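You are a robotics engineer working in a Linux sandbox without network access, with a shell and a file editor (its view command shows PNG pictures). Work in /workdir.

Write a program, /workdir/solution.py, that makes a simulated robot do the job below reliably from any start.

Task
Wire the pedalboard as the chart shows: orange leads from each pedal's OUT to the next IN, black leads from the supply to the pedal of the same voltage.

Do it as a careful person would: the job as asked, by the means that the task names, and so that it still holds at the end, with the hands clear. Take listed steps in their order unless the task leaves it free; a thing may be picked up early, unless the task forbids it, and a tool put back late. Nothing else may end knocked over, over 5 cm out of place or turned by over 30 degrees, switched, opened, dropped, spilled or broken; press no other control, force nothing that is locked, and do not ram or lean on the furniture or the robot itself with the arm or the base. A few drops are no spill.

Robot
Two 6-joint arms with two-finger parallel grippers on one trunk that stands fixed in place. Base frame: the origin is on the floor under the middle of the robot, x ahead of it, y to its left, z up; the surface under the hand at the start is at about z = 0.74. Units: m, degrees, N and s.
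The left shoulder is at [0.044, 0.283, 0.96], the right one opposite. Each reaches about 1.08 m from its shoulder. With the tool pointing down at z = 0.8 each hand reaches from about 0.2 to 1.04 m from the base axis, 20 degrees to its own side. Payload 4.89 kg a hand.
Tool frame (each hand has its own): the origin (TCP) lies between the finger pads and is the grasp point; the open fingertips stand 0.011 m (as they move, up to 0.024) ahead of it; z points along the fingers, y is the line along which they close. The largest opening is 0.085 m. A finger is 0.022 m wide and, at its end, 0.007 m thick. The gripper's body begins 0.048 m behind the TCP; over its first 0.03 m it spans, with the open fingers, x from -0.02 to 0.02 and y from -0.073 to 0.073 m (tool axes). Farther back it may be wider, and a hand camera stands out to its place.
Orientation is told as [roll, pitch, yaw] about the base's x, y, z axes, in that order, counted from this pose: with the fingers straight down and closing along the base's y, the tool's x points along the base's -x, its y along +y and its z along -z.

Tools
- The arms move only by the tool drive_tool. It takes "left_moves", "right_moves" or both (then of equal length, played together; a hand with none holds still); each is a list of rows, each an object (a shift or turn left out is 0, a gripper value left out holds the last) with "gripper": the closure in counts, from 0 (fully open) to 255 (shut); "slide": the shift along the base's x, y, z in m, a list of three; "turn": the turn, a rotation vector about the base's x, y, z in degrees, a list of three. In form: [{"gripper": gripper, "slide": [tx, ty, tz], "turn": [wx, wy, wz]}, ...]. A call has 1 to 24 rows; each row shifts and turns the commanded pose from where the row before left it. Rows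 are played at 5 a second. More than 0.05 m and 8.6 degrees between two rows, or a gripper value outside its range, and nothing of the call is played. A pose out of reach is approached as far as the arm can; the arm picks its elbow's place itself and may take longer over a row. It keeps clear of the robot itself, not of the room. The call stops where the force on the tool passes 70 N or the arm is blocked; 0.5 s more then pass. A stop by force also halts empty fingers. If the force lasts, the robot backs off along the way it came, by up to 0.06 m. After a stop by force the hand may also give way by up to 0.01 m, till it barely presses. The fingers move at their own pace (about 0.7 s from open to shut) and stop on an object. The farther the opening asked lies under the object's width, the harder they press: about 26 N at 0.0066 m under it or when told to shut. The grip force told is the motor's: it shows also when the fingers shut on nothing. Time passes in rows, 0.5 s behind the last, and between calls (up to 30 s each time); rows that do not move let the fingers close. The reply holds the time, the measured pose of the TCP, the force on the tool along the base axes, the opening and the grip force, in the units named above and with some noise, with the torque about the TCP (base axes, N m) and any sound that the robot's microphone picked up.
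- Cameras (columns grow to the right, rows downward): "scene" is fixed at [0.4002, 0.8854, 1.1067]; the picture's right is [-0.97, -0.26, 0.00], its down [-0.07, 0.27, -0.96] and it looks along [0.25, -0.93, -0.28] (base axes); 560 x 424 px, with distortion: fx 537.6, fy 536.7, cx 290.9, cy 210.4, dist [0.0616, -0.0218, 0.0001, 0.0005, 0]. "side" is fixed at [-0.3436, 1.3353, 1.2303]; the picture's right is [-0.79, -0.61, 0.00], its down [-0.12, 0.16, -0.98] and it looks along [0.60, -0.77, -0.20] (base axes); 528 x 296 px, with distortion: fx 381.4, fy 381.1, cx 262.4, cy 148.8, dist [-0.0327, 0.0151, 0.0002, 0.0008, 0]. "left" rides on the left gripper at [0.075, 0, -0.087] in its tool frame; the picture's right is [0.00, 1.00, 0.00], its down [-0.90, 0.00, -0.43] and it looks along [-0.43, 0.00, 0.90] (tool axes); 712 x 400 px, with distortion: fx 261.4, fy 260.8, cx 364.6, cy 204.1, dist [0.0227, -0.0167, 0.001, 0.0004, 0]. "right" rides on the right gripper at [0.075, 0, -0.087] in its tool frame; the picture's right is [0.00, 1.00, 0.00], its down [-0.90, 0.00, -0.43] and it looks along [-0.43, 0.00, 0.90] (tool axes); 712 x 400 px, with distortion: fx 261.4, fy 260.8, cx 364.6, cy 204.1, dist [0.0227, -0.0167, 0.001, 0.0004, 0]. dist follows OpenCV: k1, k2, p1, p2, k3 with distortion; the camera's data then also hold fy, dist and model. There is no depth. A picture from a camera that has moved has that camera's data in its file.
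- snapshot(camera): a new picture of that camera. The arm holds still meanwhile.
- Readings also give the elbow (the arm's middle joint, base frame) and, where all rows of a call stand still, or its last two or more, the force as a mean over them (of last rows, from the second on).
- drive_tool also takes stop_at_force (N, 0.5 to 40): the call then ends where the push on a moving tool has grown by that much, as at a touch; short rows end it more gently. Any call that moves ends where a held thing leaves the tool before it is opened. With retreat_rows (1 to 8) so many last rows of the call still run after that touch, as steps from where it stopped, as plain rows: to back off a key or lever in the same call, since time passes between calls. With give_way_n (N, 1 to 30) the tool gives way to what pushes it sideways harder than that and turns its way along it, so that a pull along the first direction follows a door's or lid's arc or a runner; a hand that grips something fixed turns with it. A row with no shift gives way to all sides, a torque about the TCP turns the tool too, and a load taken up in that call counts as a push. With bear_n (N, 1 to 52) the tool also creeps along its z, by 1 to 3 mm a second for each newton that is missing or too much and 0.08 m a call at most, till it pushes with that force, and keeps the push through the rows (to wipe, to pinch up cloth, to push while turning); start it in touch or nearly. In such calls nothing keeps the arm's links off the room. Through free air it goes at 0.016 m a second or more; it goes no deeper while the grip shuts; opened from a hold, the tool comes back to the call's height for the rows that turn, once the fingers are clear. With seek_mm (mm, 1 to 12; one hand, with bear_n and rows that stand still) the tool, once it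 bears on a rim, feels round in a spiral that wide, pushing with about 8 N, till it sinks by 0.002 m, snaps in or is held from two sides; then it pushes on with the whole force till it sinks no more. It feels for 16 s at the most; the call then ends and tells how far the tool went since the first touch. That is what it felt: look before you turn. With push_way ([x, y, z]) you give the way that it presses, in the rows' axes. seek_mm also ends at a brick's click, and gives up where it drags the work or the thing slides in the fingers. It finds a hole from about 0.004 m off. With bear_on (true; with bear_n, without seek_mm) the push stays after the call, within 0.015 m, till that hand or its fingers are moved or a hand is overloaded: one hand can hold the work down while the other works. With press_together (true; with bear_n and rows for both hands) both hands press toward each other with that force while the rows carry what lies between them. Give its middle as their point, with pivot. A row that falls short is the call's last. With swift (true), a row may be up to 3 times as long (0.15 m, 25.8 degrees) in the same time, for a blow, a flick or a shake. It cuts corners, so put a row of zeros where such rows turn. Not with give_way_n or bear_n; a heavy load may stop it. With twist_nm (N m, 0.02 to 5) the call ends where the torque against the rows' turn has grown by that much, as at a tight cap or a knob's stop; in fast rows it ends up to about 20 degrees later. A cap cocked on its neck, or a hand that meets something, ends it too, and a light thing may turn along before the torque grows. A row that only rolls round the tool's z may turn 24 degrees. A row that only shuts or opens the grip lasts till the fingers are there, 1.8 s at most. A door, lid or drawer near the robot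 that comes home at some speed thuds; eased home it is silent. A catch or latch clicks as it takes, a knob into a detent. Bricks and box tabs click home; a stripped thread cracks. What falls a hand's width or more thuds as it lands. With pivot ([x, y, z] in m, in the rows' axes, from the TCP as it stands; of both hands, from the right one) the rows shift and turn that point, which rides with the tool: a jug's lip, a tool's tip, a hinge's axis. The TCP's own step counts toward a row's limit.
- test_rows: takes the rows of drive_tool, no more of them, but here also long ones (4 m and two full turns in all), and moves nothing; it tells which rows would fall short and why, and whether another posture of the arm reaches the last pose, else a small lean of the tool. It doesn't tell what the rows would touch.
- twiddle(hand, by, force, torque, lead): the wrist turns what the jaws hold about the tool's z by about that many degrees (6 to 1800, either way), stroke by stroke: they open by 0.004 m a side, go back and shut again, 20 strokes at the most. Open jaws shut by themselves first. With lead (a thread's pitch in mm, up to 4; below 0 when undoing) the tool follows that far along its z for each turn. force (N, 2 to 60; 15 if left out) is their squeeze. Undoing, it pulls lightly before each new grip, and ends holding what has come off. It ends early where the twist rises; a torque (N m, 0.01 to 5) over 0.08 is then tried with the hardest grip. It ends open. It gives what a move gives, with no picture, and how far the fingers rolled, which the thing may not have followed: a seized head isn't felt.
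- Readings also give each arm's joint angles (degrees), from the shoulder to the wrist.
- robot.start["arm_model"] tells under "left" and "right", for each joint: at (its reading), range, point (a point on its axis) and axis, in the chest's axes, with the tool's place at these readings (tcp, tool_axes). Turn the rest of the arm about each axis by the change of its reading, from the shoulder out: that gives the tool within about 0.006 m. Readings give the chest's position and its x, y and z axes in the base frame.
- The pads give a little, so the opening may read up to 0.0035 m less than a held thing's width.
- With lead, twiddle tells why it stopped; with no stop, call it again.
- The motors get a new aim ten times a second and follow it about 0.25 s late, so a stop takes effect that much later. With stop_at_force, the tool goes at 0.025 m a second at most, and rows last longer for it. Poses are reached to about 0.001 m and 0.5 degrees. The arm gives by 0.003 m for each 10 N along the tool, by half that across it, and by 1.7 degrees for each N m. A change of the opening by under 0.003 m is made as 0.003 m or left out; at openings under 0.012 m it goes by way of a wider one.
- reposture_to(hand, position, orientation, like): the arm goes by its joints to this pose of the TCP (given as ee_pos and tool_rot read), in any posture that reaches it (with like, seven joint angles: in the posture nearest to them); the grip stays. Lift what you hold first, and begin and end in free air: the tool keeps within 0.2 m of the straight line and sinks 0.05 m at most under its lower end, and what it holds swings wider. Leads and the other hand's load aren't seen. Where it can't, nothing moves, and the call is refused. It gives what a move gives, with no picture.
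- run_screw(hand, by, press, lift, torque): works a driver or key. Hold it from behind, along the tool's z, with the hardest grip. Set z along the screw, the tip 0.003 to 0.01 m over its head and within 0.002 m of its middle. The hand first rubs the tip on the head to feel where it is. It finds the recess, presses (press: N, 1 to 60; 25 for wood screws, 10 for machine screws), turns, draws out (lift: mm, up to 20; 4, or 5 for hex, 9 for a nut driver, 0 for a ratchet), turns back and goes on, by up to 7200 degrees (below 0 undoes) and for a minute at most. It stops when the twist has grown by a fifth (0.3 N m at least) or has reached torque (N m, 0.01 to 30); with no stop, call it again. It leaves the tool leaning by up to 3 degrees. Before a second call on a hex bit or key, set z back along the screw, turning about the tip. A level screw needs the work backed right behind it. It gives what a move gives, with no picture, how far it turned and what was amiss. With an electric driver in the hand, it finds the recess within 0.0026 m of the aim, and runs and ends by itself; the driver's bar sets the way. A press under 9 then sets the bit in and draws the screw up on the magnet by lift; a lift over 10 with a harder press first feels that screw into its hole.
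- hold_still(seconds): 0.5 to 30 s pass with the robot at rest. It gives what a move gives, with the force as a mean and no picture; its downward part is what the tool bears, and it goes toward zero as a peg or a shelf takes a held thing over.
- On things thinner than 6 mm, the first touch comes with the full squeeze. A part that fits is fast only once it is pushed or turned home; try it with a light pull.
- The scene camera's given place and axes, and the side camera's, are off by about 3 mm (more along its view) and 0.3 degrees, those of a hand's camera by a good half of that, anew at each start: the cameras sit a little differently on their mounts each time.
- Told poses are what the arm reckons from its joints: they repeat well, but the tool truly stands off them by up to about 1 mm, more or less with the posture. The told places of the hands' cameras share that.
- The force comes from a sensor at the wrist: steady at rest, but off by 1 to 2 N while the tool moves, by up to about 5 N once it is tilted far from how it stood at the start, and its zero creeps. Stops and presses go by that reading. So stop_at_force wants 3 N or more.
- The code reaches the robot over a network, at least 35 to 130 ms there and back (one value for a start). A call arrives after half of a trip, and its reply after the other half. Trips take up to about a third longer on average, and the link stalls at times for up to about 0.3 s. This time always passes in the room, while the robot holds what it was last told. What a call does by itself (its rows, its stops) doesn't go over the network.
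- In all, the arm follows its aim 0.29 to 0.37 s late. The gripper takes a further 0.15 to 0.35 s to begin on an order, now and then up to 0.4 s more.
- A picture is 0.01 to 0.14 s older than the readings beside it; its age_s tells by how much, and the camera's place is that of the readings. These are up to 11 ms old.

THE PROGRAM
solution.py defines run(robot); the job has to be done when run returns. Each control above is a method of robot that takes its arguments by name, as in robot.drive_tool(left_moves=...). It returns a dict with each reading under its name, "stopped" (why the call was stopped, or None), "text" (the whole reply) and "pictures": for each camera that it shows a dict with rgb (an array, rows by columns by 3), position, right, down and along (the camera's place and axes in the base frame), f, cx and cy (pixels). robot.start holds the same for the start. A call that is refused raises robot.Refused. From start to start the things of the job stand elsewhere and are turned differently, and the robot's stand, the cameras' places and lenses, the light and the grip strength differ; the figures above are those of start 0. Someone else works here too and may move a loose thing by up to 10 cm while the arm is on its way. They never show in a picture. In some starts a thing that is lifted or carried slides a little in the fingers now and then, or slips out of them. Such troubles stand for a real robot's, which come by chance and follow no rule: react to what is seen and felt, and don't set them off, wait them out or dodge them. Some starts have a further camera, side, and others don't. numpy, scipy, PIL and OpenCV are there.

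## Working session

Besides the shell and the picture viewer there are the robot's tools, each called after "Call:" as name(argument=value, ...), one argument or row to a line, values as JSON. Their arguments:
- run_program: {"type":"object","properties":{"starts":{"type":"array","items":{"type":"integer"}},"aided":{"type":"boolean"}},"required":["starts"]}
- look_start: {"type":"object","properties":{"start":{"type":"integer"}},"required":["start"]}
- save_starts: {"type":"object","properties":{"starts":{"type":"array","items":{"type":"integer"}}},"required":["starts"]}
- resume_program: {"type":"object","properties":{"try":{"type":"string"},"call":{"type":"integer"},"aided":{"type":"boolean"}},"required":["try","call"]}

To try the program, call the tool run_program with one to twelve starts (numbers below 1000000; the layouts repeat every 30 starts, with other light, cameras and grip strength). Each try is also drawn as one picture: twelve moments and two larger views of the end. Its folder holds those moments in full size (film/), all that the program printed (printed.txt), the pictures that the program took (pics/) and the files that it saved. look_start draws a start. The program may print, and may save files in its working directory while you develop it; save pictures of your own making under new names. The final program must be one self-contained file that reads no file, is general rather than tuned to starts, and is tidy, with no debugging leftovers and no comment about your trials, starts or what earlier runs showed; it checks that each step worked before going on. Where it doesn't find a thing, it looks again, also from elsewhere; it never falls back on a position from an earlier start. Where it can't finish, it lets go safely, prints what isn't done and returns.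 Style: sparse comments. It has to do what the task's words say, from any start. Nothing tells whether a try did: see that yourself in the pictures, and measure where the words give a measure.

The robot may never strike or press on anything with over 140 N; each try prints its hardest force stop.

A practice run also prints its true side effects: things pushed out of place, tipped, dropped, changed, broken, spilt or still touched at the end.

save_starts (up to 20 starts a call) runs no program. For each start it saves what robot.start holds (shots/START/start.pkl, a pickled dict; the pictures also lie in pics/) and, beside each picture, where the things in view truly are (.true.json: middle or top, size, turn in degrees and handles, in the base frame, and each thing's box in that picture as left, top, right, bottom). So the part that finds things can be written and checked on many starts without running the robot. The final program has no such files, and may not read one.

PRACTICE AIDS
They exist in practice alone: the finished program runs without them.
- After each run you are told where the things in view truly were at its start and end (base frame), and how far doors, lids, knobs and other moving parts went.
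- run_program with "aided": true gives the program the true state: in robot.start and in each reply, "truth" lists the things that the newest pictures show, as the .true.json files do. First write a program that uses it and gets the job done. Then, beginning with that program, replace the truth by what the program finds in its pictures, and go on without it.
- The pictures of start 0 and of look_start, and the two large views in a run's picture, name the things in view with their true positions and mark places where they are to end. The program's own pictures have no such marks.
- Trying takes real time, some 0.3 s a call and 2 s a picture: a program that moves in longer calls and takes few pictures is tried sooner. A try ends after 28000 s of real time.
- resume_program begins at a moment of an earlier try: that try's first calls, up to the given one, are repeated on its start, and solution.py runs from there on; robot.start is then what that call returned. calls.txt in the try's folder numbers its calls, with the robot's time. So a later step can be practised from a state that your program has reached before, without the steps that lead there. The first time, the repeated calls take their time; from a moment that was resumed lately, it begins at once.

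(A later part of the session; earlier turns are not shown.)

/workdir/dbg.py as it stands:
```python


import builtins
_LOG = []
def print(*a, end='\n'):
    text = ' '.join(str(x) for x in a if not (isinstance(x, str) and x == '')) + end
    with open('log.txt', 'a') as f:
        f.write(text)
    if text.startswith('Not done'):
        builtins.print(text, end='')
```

View /workdir/tmp/a.png

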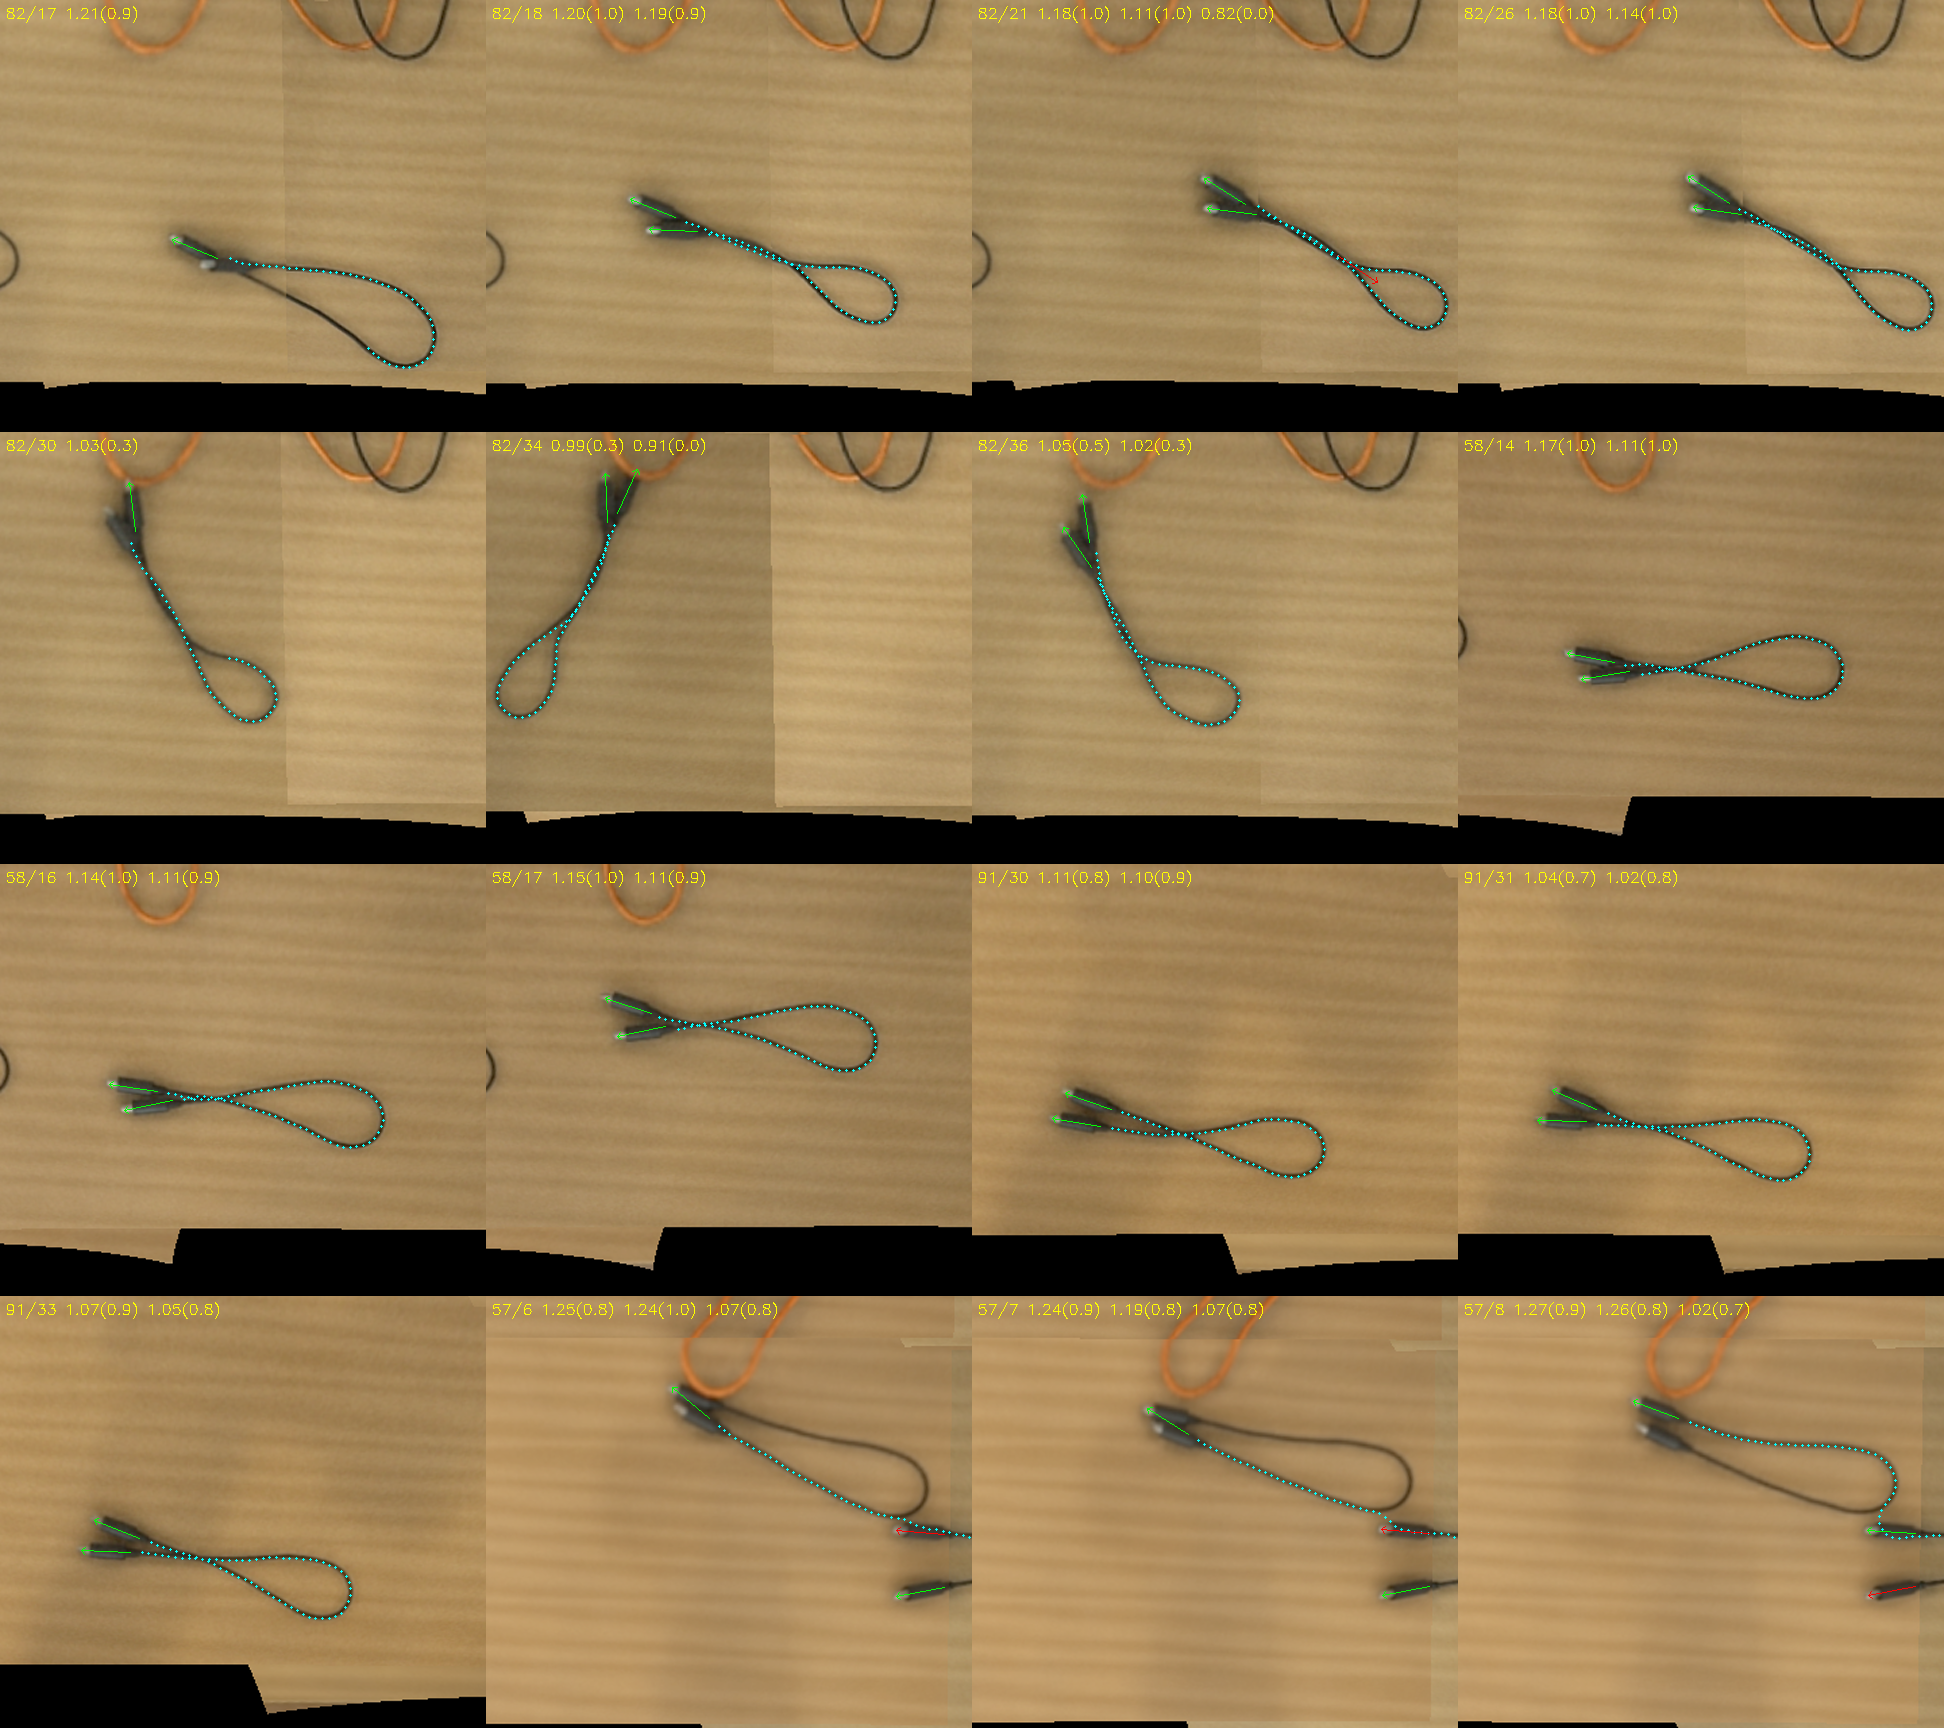

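```bash
cd /workdir; ls; wc -l vis.py arm.py dbg.py solution.py; cat build.sh; cat vis.py
```

```text
arm.py
base.py
build.sh
coarse.py
dbg.py
exp1.py
exp2.py
exp3.py
exp4.py
exp5.py
exp6.py
exp7.py
exp8.py
log.txt
pics
runs
shots
solution.py
start0
tmp
vis.py
   490 vis.py
   652 arm.py
    10 dbg.py
  1140 solution.py
  2292 total
#!/bin/bash
cd /workdir
if [ "$1" = final ]; then cat vis.py arm.py | grep -v '#dbg' | sed 's/  #real$//' > solution.py; else cat vis.py arm.py $1 | grep -v '#real$' > solution.py; fi
python3 -m pyflakes solution.py 2>/dev/null || python3 -c "import ast;ast.parse(open('solution.py').read())"
import itertools
from collections import Counter
from dataclasses import dataclass

import cv2
import numpy as np
from scipy import ndimage
from scipy.optimize import least_squares
from scipy.spatial import cKDTree
from scipy.spatial.transform import Rotation

UP = np.array([0.0, 0.0, 1.0])
TABLE = 0.74
JACK_HEIGHT = 0.036
JACK_PITCH = 0.031
PEDAL_HEIGHT = 0.058
PEDALS = {'FUZZ': 0.212, 'CHORUS': 0.106, 'SUPPLY': 0.0, 'ECHO': -0.106, 'AMP': -0.206}


def heading(angle):
    return np.stack([np.cos(angle), np.sin(angle), 0 * angle], -1)


def wrap(angle):
    return (angle + np.pi) % (2 * np.pi) - np.pi


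def project(pic, points):
    c = (np.asarray(points) - pic['position']) @ np.array([pic['right'], pic['down'], pic['along']]).T
    z = np.maximum(c[..., 2], 1e-3)
    x, y = c[..., 0] / z, c[..., 1] / z
    k1, k2, p1, p2, k3 = pic['dist']
    r2 = x * x + y * y
    d = 1 + r2 * (k1 + r2 * (k2 + r2 * k3))
    u = pic['f'] * (x * d + 2 * p1 * x * y + p2 * (r2 + 2 * x * x)) + pic['cx']
    v = pic['fy'] * (y * d + p1 * (r2 + 2 * y * y) + 2 * p2 * x * y) + pic['cy']
    return np.where(r2[..., None] < 3.2, np.stack([u, v], -1), -99.0)


def rectify(pic, points):
    return cv2.remap(pic['rgb'], project(pic, points).astype('f4'), None, cv2.INTER_LINEAR).astype('f4')


def find_board(pics):
    """Rough place of the middle of the row of jack faces, from the pedals' coloured tops."""
    res = 0.004
    x, y = np.meshgrid(np.arange(0.45, 1.05, res), np.arange(-0.65, 0.65, res), indexing='ij')
    tops = np.zeros((4,) + x.shape, 'f4')
    for pic in pics:
        r, g, b = np.moveaxis(rectify(pic, np.stack([x, y, 0 * x + TABLE + PEDAL_HEIGHT], -1)) + 4, -1, 0)
        tops = np.maximum(tops, np.array([
            (g < 0.42 * r) & (b > 0.55 * g) & (r > 60), (b > 1.35 * r) & (b > 1.1 * g) & (b > 50),
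            (g > 0.72 * r) & (b < 0.3 * g) & (r > 70), (g > 1.3 * r) & (g > 1.25 * b) & (g > 40)], 'f4'))
    tops = [cv2.blur(top, (24, 30)) for top in tops]
    best = (0.0, None)
    for yaw in np.radians(np.arange(-20, 20.1)):
        total = 0
        for top, pedal in zip(tops, ('FUZZ', 'CHORUS', 'ECHO', 'AMP')):
            step = PEDALS[pedal] / res
            shift = np.array([[1, 0, step * np.cos(yaw)], [0, 1, -step * np.sin(yaw)]])
            total = total + cv2.warpAffine(top, shift, top.shape[::-1], flags=cv2.WARP_INVERSE_MAP + 1)
        i = np.unravel_index(total.argmax(), total.shape)
        if total[i] > best[0]:
            best = (total[i], np.array([x[i] - 0.05 * np.cos(yaw), y[i] - 0.05 * np.sin(yaw), yaw]))
    return best


def jack_offset(pedal, slot):
    return PEDALS[pedal] + slot * JACK_PITCH


PLAIN_JACKS = np.array([jack_offset(pedal, slot) for pedal in ('FUZZ', 'CHORUS', 'ECHO') for slot in (1, 0, -1)]
                       + [jack_offset('AMP', 0)])


def disc(diameter):
    return cv2.getStructuringElement(cv2.MORPH_ELLIPSE, (diameter, diameter))


def at_board(pose, offset, front=0.0, height=JACK_HEIGHT):
    """Points told by their offset along the board and distance before its jacks; pose is (x, y, yaw)."""
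    x, y, yaw = pose
    cos, sin = np.cos(yaw), np.sin(yaw)
    return np.stack(np.broadcast_arrays(x - offset * sin - front * cos, y + offset * cos - front * sin, TABLE + height), -1)


def dark_spots(pic, pose, middle=0.0, span=0.3):
    """Offsets and heights of the round dark spots on the pedals' faces."""
    res = 0.0004
    offset, height = np.meshgrid(middle + np.arange(-span, span, res), np.arange(0.01, 0.062, res))
    value = rectify(pic, at_board(pose, offset, 0, height)).max(-1) + 8
    ground = cv2.morphologyEx(cv2.GaussianBlur(value, (0, 0), 1.5), cv2.MORPH_CLOSE, disc(37))
    dark = cv2.GaussianBlur(1 - value / ground, (0, 0), 6)
    spots = (dark == cv2.dilate(dark, disc(21))) & (dark > 0.25)
    return offset[spots], height[spots]


def fit_board(pics, rough):
    """Pose of the board from the jacks in pictures of its faces, and how many jacks agree with it."""
    def spots(pic, pose):
        offset, height = dark_spots(pic, pose)
        return cKDTree(np.vstack([project(pic, at_board(pose, offset, 0, height)), [1e3, 1e3]]))

    def misses(trees, pose, height):
        return np.concatenate([tree.query(project(pic, at_board(pose, PLAIN_JACKS, 0, height)))[0]
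                               for pic, tree in zip(pics, trees)], -1)

    steps = np.meshgrid(np.linspace(-0.024, 0.024, 25), np.linspace(-0.016, 0.016, 17), np.linspace(-0.07, 0.07, 21))
    poses = np.reshape(steps, (3, -1)) + rough[:, None]
    trees = [spots(pic, rough) for pic in pics]
    pose = poses[:, (np.minimum(misses(trees, poses[:, :, None], JACK_HEIGHT), 8) ** 2).sum(1).argmin()]
    trees = [spots(pic, pose) for pic in pics]
    fit = np.append(pose, JACK_HEIGHT)
    for limit in (8, 5, 3):
        near = misses(trees, fit[:3], fit[3]) < limit
        if near.sum() >= 5:
            fit = least_squares(lambda p: misses(trees, p[:3], p[3])[near], fit, loss='soft_l1', x_scale=1e-3).x
    return fit[:3], int((misses(trees, fit[:3], fit[3]) < 2.5).sum())


def board_print(pics, pose, margin=0):
    """The pattern on the pedals' tops, 1 mm a cell, the left half from the first picture, the right from the second."""
    halves = []
    for pic, cells in zip(pics[::-1], (np.arange(-245 - margin, 5), np.arange(5, 255 + margin))):
        offset, front = np.meshgrid(cells / 1000, np.arange(-85 - margin, margin) / 1000)
        shade = np.log(rectify(pic, at_board(pose, offset, front, PEDAL_HEIGHT)).mean(-1) + 20)
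        halves.append(cv2.GaussianBlur(shade, (0, 0), 1.5) - cv2.GaussianBlur(shade, (0, 0), 8))
    return np.hstack(halves)


def search_board(pattern, pics, pose):
    """Roughly the pose, within 0.11 m and 20 degrees of this one, at which the board's tops show the pattern."""
    margin, matches = 110, []
    for yaw in pose[2] + np.radians(np.arange(-20, 20.1, 0.8)):
        turned = np.append(pose[:2], yaw)
        _, likeness, _, cell = cv2.minMaxLoc(
            cv2.matchTemplate(board_print(pics, turned, margin), pattern, cv2.TM_CCOEFF_NORMED))
        matches.append((likeness, np.append(at_board(turned, *(np.array(cell) - margin) / 1000)[:2], yaw)))
    return max(matches, key=lambda match: match[0])[1]


def track_board(pattern, pics, pose):
    """The pose near this one at which the board's tops show the pattern, and how alike they then are."""
    steps = np.diag([0.001, 0.001, 0.004])
    for _ in range(8):
        seen = board_print(pics, pose)
        slopes = np.array([(board_print(pics, pose + step) - board_print(pics, pose - step)).ravel() / 2 for step in steps])
        change = np.linalg.lstsq(slopes.T, (pattern - seen).ravel(), rcond=None)[0]
        pose = pose + change @ steps
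        if np.abs(change).max() < 0.1:
            break
    return pose, np.corrcoef(pattern.ravel(), seen.ravel())[0, 1]


def edge_place(profile):
    slope = ndimage.gaussian_filter1d(profile, 1.0, order=1)
    i = slope[1:-1].argmax() + 1
    a, b, c = slope[i - 1:i + 2]
    return i + 0.5 * (a - c) / min(a - 2 * b + c, -1e-6)


def finger_marks(pic):
    """Inner edges and ends of the wide open fingers, in focal lengths; nan where no bare wood lies behind."""
    x, y = np.meshgrid(np.arange(-15, 16) / 260, np.arange(-15, 16) / 260)

    def patch(u, v, side):
        rays = (side * (u - x))[..., None] * pic['right'] + (v + y)[..., None] * pic['down'] + pic['along']
        rgb = rectify(pic, pic['position'] + rays)
        return rgb[..., 0] - rgb[..., 2], rgb[..., 0]

    marks = []
    for side in (-1, 1):
        warm, red = (a[7:24].mean(0) for a in patch(0.351, 0.275, side))
        i = edge_place(warm)
        inner = 0.351 - (i - 15) / 260
        bare = warm[-4:].min() > 0.4 * red[-4:].max()
        warm, red = (a[::-1, 10:21].mean(1) for a in patch(inner + 0.052, 0.15, side))
        end = 0.15 - (edge_place(warm) - 15) / 260
        marks += [side * inner if bare else np.nan, end if warm[-4:].min() > 0.4 * red[-4:].max() else np.nan]
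    return marks


def mount_error(marks):
    """Where a hand camera sits against its told place, along its right, down and view axes."""
    left, left_end, right, right_end = marks
    depth = 0.0852 / (right - left)
    forward = 0.1233 - depth
    return np.array([-depth * (left + right) / 2, 0.01663 - (0.115 - forward) * (left_end + right_end) / 2, forward])


def ramp(x, low, high):
    return np.clip((x - low) / (high - low), 0, 1)


def box_corners(pose, offsets, fronts, heights):
    return at_board(pose, *np.transpose(list(itertools.product(offsets, fronts, heights))))


def wood_features(rgb, valid):
    """Orange, black, metal and wood, each from 0 to 1, judged against the surrounding table top."""
    r, g, b = np.moveaxis(cv2.GaussianBlur(rgb, (0, 0), 0.6) + 3, -1, 0)
    wood = valid & (r > 1.7 * b) & (g > 0.55 * r)
    if wood.sum() < 500:
        return np.zeros((4,) + valid.shape, 'f4')
    green, blue = np.median((g / r)[wood]), np.median((b / r)[wood])
    ground = cv2.morphologyEx(cv2.blur(np.where(valid, r, 0), (3, 3)), cv2.MORPH_CLOSE, np.ones((33, 33), 'u1'))
    level = r / np.maximum(ground, 1)
    orange = ramp(1 - g / r / green, 0.08, 0.33) * ramp(level, 0.35, 0.55)
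    black = ramp(1 - level, 0.3, 0.65)
    metal = ramp(b / r / blue, 1.25, 1.9) * ramp(level, 0.25, 0.45)
    return np.array([orange, black, metal, wood]) * valid


class TableView:
    """The table top as seen from straight above, 1 mm a cell, pieced together from hand-camera pictures."""
    RES = 0.001

    def __init__(self, pics, low, high, hidden=(), height=0.006):
        self.low, self.level = np.array(low[:2]), TABLE + height
        x, y = np.meshgrid(np.arange(low[0], high[0], self.RES), np.arange(low[1], high[1], self.RES), indexing='ij')
        points = np.stack([x, y, 0 * x + self.level], -1)
        maps = np.zeros((4,) + x.shape, 'f4')
        self.rgb = np.zeros(x.shape + (3,), 'f4')  #dbg
        nearest = np.full(x.shape, np.inf)
        for pic in pics:
            clear = np.zeros(pic['rgb'].shape[:2], 'u1')
            clear[2:int(pic['cy'] + 0.065 * pic['fy']), 2:-2] = 1
            uv = project(pic, points).astype('f4')
            valid = cv2.remap(clear, uv, None, cv2.INTER_NEAREST)
            eye = pic['position']
            for corners in hidden:
                shadow = eye + (corners - eye) * ((eye[2] - self.level) / (eye[2] - corners[:, 2:]))
                cells = np.round((shadow[:, 1::-1] - self.low[::-1]) / self.RES).astype('i4')
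                cv2.fillConvexPoly(valid, cv2.convexHull(cells), 0)
            distance = np.where(valid, np.linalg.norm(points - eye, axis=-1), np.inf)
            better = distance < nearest
            rgb = cv2.remap(pic['rgb'], uv, None, cv2.INTER_LINEAR).astype('f4')
            maps[:, better] = wood_features(rgb, valid > 0)[:, better]
            self.rgb[better] = rgb[better]  #dbg
            nearest = np.minimum(nearest, distance)
        self.maps, self.wood = maps[:3], maps[3]
        self.seen = np.isfinite(nearest)
        self.eyes = np.array([pic['position'] for pic in pics])

    def at(self, image, points, outside=0.0):
        cells = (points[..., :2] - self.low) / self.RES
        return ndimage.map_coordinates(image, [cells[..., 0], cells[..., 1]], order=1, cval=outside)

    def apparent(self, point):
        """Where a point above the table shows in this view."""
        eye = self.eyes[np.linalg.norm(self.eyes - point, axis=1).argmin()]
        return (eye + (point - eye) * (eye[2] - self.level) / (eye[2] - point[2]))[:2]

    def room(self, without=(), level=0.45):
        """Each cell's distance from anything on the table, leaving out strokes given as (points, half width)."""
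        busy = (self.maps.max(0) > level).astype('u1')
        for points, half in without:
            cells = np.round((np.asarray(points) - self.low) / self.RES).astype('i4')[:, ::-1]
            cv2.polylines(busy, [cells], False, 0, int(2 * half / self.RES))
        busy = cv2.morphologyEx(busy, cv2.MORPH_OPEN, np.ones((2, 2), 'u1'))
        table = cv2.morphologyEx(self.wood, cv2.MORPH_CLOSE, np.ones((35, 35), 'u1')) > 0
        return ndimage.distance_transform_edt((busy == 0) & self.seen & table) * self.RES


ORANGE, BLACK, METAL = range(3)
WARMTH, TINT, LIGHT = range(3)


@dataclass(frozen=True)
class Kind:
    """A sort of lead. Lengths run along the plug from the middle of its body."""
    name: str
    colour: int
    radius: float
    shoulder: float
    pin: float
    tail: float
    cable: float
    pattern: tuple
    edges: tuple


# A pattern lists areas as (feature, weight, from, to along the plug, from, to beside its axis) in mm.
# Edges are those of a held plug's tail, body and tip, as (signal, sign, along, above, beside) in mm.
PATCH = Kind('orange', ORANGE, 0.007, 0.016, 0.030, 0.026, 0.335, (
    (ORANGE, 1.0, -14, 14, 0, 5), (ORANGE, -0.5, -12, 12, 9, 13), (ORANGE, -0.2, 18, 24, 0, 5),
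    (ORANGE, -0.2, -24, -18, 0, 5), (BLACK, 0.25, -23, -18, 0, 2), (METAL, 0.25, 20, 42, 0, 1.5)), (
    (WARMTH, -1, -26, 2.5, 0), (WARMTH, 1, -15.8, 3.5, 0), (TINT, -1, 15.85, 6.7, 0), (TINT, 1, 45.1, 2.3, 0)))
POWER = Kind('black', BLACK, 0.006, 0.014, 0.0095, 0.023, 0.345, (
    (BLACK, 1.0, -11, 12, 1.5, 5.5), (BLACK, -0.5, -12, 12, 8, 12), (BLACK, -0.4, 16, 24, 0, 4),
    (BLACK, 0.25, -28, -15, 0, 1), (BLACK, -0.2, -28, -17, 6, 9), (METAL, 0.3, 16, 22, 0, 1.5)), (
    (LIGHT, -1, -22.4, 0, 2.3), (LIGHT, -1, -11.1, 6, 0), (LIGHT, 1, 14, 5.7, 0), (TINT, 1, 22.8, 2, 0)))


@dataclass(eq=False)
class Plug:
    kind: Kind
    place: np.ndarray
    yaw: float
    score: float = 1.3
    jack: float = None

    def outline(self):
        kind = self.kind
        return [(self.point(np.array([-kind.tail + 0.008, kind.shoulder - 0.004])), kind.radius + 0.005),
                (self.point(np.array([-kind.tail - 0.008, kind.shoulder + kind.pin])), 0.007)]

    def distance(self, places):
        return cKDTree(self.point(np.linspace(-self.kind.tail, self.kind.shoulder, 20))).query(places)[0]

    def point(self, along, beside=0.0):
        return (self.place + np.multiply.outer(along, heading(self.yaw)[:2])
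                + np.multiply.outer(beside, heading(self.yaw + np.pi / 2)[:2]))


def plug_scores(view, kind, poses):
    ahead = heading(poses[:, 2])[:, None, :2]
    side = ahead[..., ::-1] * [-1, 1]
    total = 0
    for feature, weight, back, front, inner, outer in kind.pattern:
        beside = np.linspace(inner, outer, 3)
        s, t = np.reshape(np.meshgrid(np.linspace(back, front, 7), np.r_[beside, -beside]), (2, -1, 1)) / 1000
        total = total + weight * view.at(view.maps[feature], poses[:, None, :2] + s * ahead + t * side).mean(1)
    return total


def refine_plug(view, kind, pose):
    nudges = np.reshape(np.meshgrid(*[(-1, 0, 1)] * 3), (3, -1)).T * [0.002, 0.002, 0.07]
    for scale in (1, 1, 1, 0.5, 0.5, 0.25, 0.25):
        scores = plug_scores(view, kind, pose + scale * nudges)
        pose = pose + scale * nudges[scores.argmax()]
    return Plug(kind, pose[:2], wrap(pose[2]), scores.max())


def find_plugs(view, kind):
    thick = cv2.GaussianBlur(view.maps[kind.colour], (0, 0), 4)
    peaks = np.argwhere((thick == cv2.dilate(thick, disc(13))) & (thick > 0.55))
    steps = np.linspace(-0.016, 0.016, 9)
    around = np.reshape(np.meshgrid(steps, steps, np.arange(24) * np.pi / 12), (3, -1)).T
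    found = []
    for peak in peaks[np.argsort(-thick[tuple(peaks.T)])][:60]:
        poses = around + np.append(view.low + peak * view.RES, 0)
        poses = poses[view.at(thick, poses) > 0.45]
        scores = plug_scores(view, kind, poses)
        # Two plugs side by side show as one blob.
        for _ in range(2):
            found.append(refine_plug(view, kind, poses[scores.argmax()]))
            scores[found[-1].distance(poses[:, :2]) < 0.009] = 0
    plugs = []
    for plug in sorted(found, key=lambda p: -p.score):
        if plug.score > 0.8 and all(other.distance(plug.place) > 0.009 for other in plugs):
            plugs.append(plug)
    return plugs


def crowded(view, plug):
    """Whether something lies where the fingers would come down beside a plug."""
    return bool(view.at(view.room(plug.outline(), 0.6), plug.point(np.array([-0.008, 0, 0.008]))).min() < 0.02)


def read_grip(pic, tcp, forward, down, kind, drop):
    """How a plug sits in the fingers: its middle's distance before and under the TCP, and its nose's tilt upward."""
    res = 0.0004
    along = np.arange(-0.06, 0.1, res)

    def signals(beside):
        lanes = np.outer([-1, 1], beside).reshape(-1, 1, 1) / 1000
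        r, _, b = (rectify(pic, tcp + drop * down + along[:, None] * forward + lanes * pic['right']).mean(0) + 4).T
        return ndimage.gaussian_filter1d([r - b, (r - b) / (r + b), np.log(r + b)], 1)

    profiles = np.array([sign * signals(beside + np.array([-0.5, 0, 0.5, 1]))[signal]
                         for signal, sign, _, _, beside in kind.edges])
    contrast = np.ptp(profiles, axis=1, keepdims=True)
    # What shows beside the pin too is background, not its tip.
    profiles[-1] -= signals([4.2, 4.6, 5])[TINT]
    profiles /= contrast
    eye = (pic['position'] - tcp) @ np.transpose([forward, down])
    ahead, above = np.array(kind.edges)[:, 2:4].T / 1000

    def shown(slide, depth, tilt):
        x = slide + ahead * np.cos(tilt) - above * np.sin(tilt)
        z = depth - ahead * np.sin(tilt) - above * np.cos(tilt)
        return eye[0] + (x - eye[0]) * (drop - eye[1]) / (z - eye[1])

    slide, tilt = np.reshape(np.meshgrid(np.linspace(-0.012, 0.012, 49), np.linspace(-0.3, 0.3, 31)), (2, -1, 1))
    cells = np.round((shown(slide, drop - kind.shoulder * abs(tilt), tilt) - along[0]) / res).astype(int)
    fit = sum(ndimage.gaussian_filter1d(profile, 3, order=1)[i] for profile, i in zip(profiles, cells.T))
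    edges = np.array([along[i - 7] + res * edge_place(profile[i - 7:i + 8])
                      for profile, i in zip(profiles, cells[fit.argmax()])])
    rise, tilt = np.reshape(np.meshgrid(np.linspace(-0.008, 0.012, 101), np.linspace(-0.3, 0.3, 121)), (2, -1, 1))
    base = shown(0, drop - rise, tilt)
    gain = shown(1, drop - rise, tilt) - base
    slide = ((edges - base) / gain)[:, 1:3].mean(1, keepdims=True)
    miss = base + slide * gain - edges
    resting = kind.shoulder * abs(np.sin(tilt))
    doubts = np.column_stack([miss[:, ::3] / 0.0005, (rise - resting) / 0.0008, tilt / 0.04])
    best = (((miss[:, 1:3] / 0.0002) ** 2).sum(1) + 2 * np.log1p(doubts ** 2).sum(1)).argmin()
    return slide[best, 0], drop - rise[best, 0], tilt[best, 0]


def find_cable(view, kind, place, yaw):
    """Place and heading of the stretch of cable near this one, or None."""
    aside, turn = np.reshape(np.meshgrid(np.linspace(-0.012, 0.012, 25), np.linspace(-0.5, 0.5, 21)), (2, -1))
    places = place + aside[:, None] * heading(yaw + np.pi / 2)[:2]
    lines = places[:, None] + np.linspace(-0.014, 0.014, 9)[:, None] * heading(yaw + turn)[:, None, :2]
    cover = view.at(cv2.GaussianBlur(view.maps[kind.colour], (0, 0), 1.2), lines).mean(1)
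    best = (cover - 15 * abs(aside)).argmax()
    return (places[best], yaw + turn[best]) if cover[best] > 0.3 else None


def trace(view, start, ends):
    """Follows a plug's cable by beam search; gives (cost, path) for its ending at each of the ends, then its first part."""
    kind, step = start.kind, 0.005
    own = ramp(cv2.GaussianBlur(view.maps[kind.colour], (0, 0), 1.2), 0.05, 0.55)
    covered = np.maximum(cv2.GaussianBlur(view.maps[1 - kind.colour], (0, 0), 1.2), ~view.seen)
    miss = 1 - np.maximum(own, 0.6 * covered)
    bends = np.array([0, 0.1, -0.1, 0.22, -0.22, 0.36, -0.36, 0.55, -0.55])
    paths = start.point(np.full(5, -kind.tail), np.linspace(-0.004, 0.004, 5))[:, None]
    yaws, costs = np.full(5, start.yaw + np.pi), np.zeros(5)
    best = [(np.inf, None)] * len(ends)
    for count in range(1, int(1.15 * kind.cable / step)):
        yaw = (yaws[:, None] + bends).ravel()
        parent = np.repeat(np.arange(len(yaws)), len(bends))
        move = step * heading(yaw)[:, :2]
        head = paths[parent, -1] + move
        cost = (costs[:, None] + 2.5 * bends ** 2).ravel()
        cost += (view.at(miss, head, 0.5) + view.at(miss, head - move / 2, 0.5)) / 2
        order = np.argsort(cost)
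        cell = np.round(np.column_stack([head / 0.002, wrap(yaw) / 0.2])).astype('i8') @ [1 << 24, 1 << 12, 1]
        keep = order[np.sort(np.unique(cell[order], return_index=True)[1])[:400]]
        paths = np.concatenate([paths[parent[keep]], head[keep, None]], 1)
        yaws, costs = yaw[keep], cost[keep]
        if count * step < 0.7 * kind.cable:
            first_part = paths[0]
        for i, end in enumerate(ends):
            gap = np.linalg.norm(paths[:, -1] - end.point(-kind.tail), axis=1)
            total = (costs + gap / 0.003 + 2 * wrap(yaws - end.yaw) ** 2
                     + ((count * step + gap - kind.cable) / 0.025) ** 2)
            if total.min() < best[i][0]:
                best[i] = (total.min(), paths[total.argmin()])
    return best + [first_part]


@dataclass(eq=False)
class Lead:
    ends: list
    cable: np.ndarray

    def other(self, plug):
        return next((end for end in self.ends if end is not plug), None)

    def cable_from(self, plug):
        return self.cable if plug is self.ends[0] else self.cable[::-1]

    def crossed(self):
        line = np.vstack([self.ends[0].point(np.linspace(0.02, -0.02, 9)), self.cable,
                          self.ends[-1].point(np.linspace(-0.02, 0.02, 9))])
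        return any(j - i > 15 for i, j in cKDTree(line).query_pairs(0.005))


def pair_up(view, plugs, count, before):
    """The likeliest leads among these plugs, by their cables and by the pairs that were seen before."""
    traces = [trace(view, plug, plugs) for plug in plugs]
    options = {}
    for i, j in itertools.combinations(range(len(plugs)), 2):
        a, b = (i, j) if traces[i][j][0] < traces[j][i][0] else (j, i)
        cost, cable = traces[a][b]
        ends = [plugs[a], plugs[b]]
        stayed = max((sum(any(np.linalg.norm(end.place - old.place) < 0.015 for old in lead.ends) for end in ends)
                      for lead in before), default=0)
        apart = np.linalg.norm(ends[0].place - ends[1].place)
        cost = min(cost, 45 + 50 * apart) - 25 * (stayed == 2) + 100 * (apart > 0.42)
        options[i, j] = (cost, Lead(ends, cable))
    for i, plug in enumerate(plugs):
        options[i, i] = (75, Lead([plug], traces[i][-1]))

    def best(left, wanted):
        if not wanted or not left:
            return 150 * wanted + 1000 * sum(plugs[i].jack is not None for i in left), []
        i = left[0]
        cost, leads = best(left[1:], wanted)
        choices = [(cost + 1000 * (plugs[i].jack is not None), leads)]
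        for j in left:
            cost, leads = best([k for k in left if k not in (i, j)], wanted - 1)
            own, lead = options[i, j]
            doubt = sum(80 * max(1.15 - end.score, 0) for end in lead.ends)
            choices.append((cost + own + doubt, leads + [lead]))
        return min(choices, key=lambda choice: choice[0])

    return best(list(range(len(plugs))), count)[1]
```

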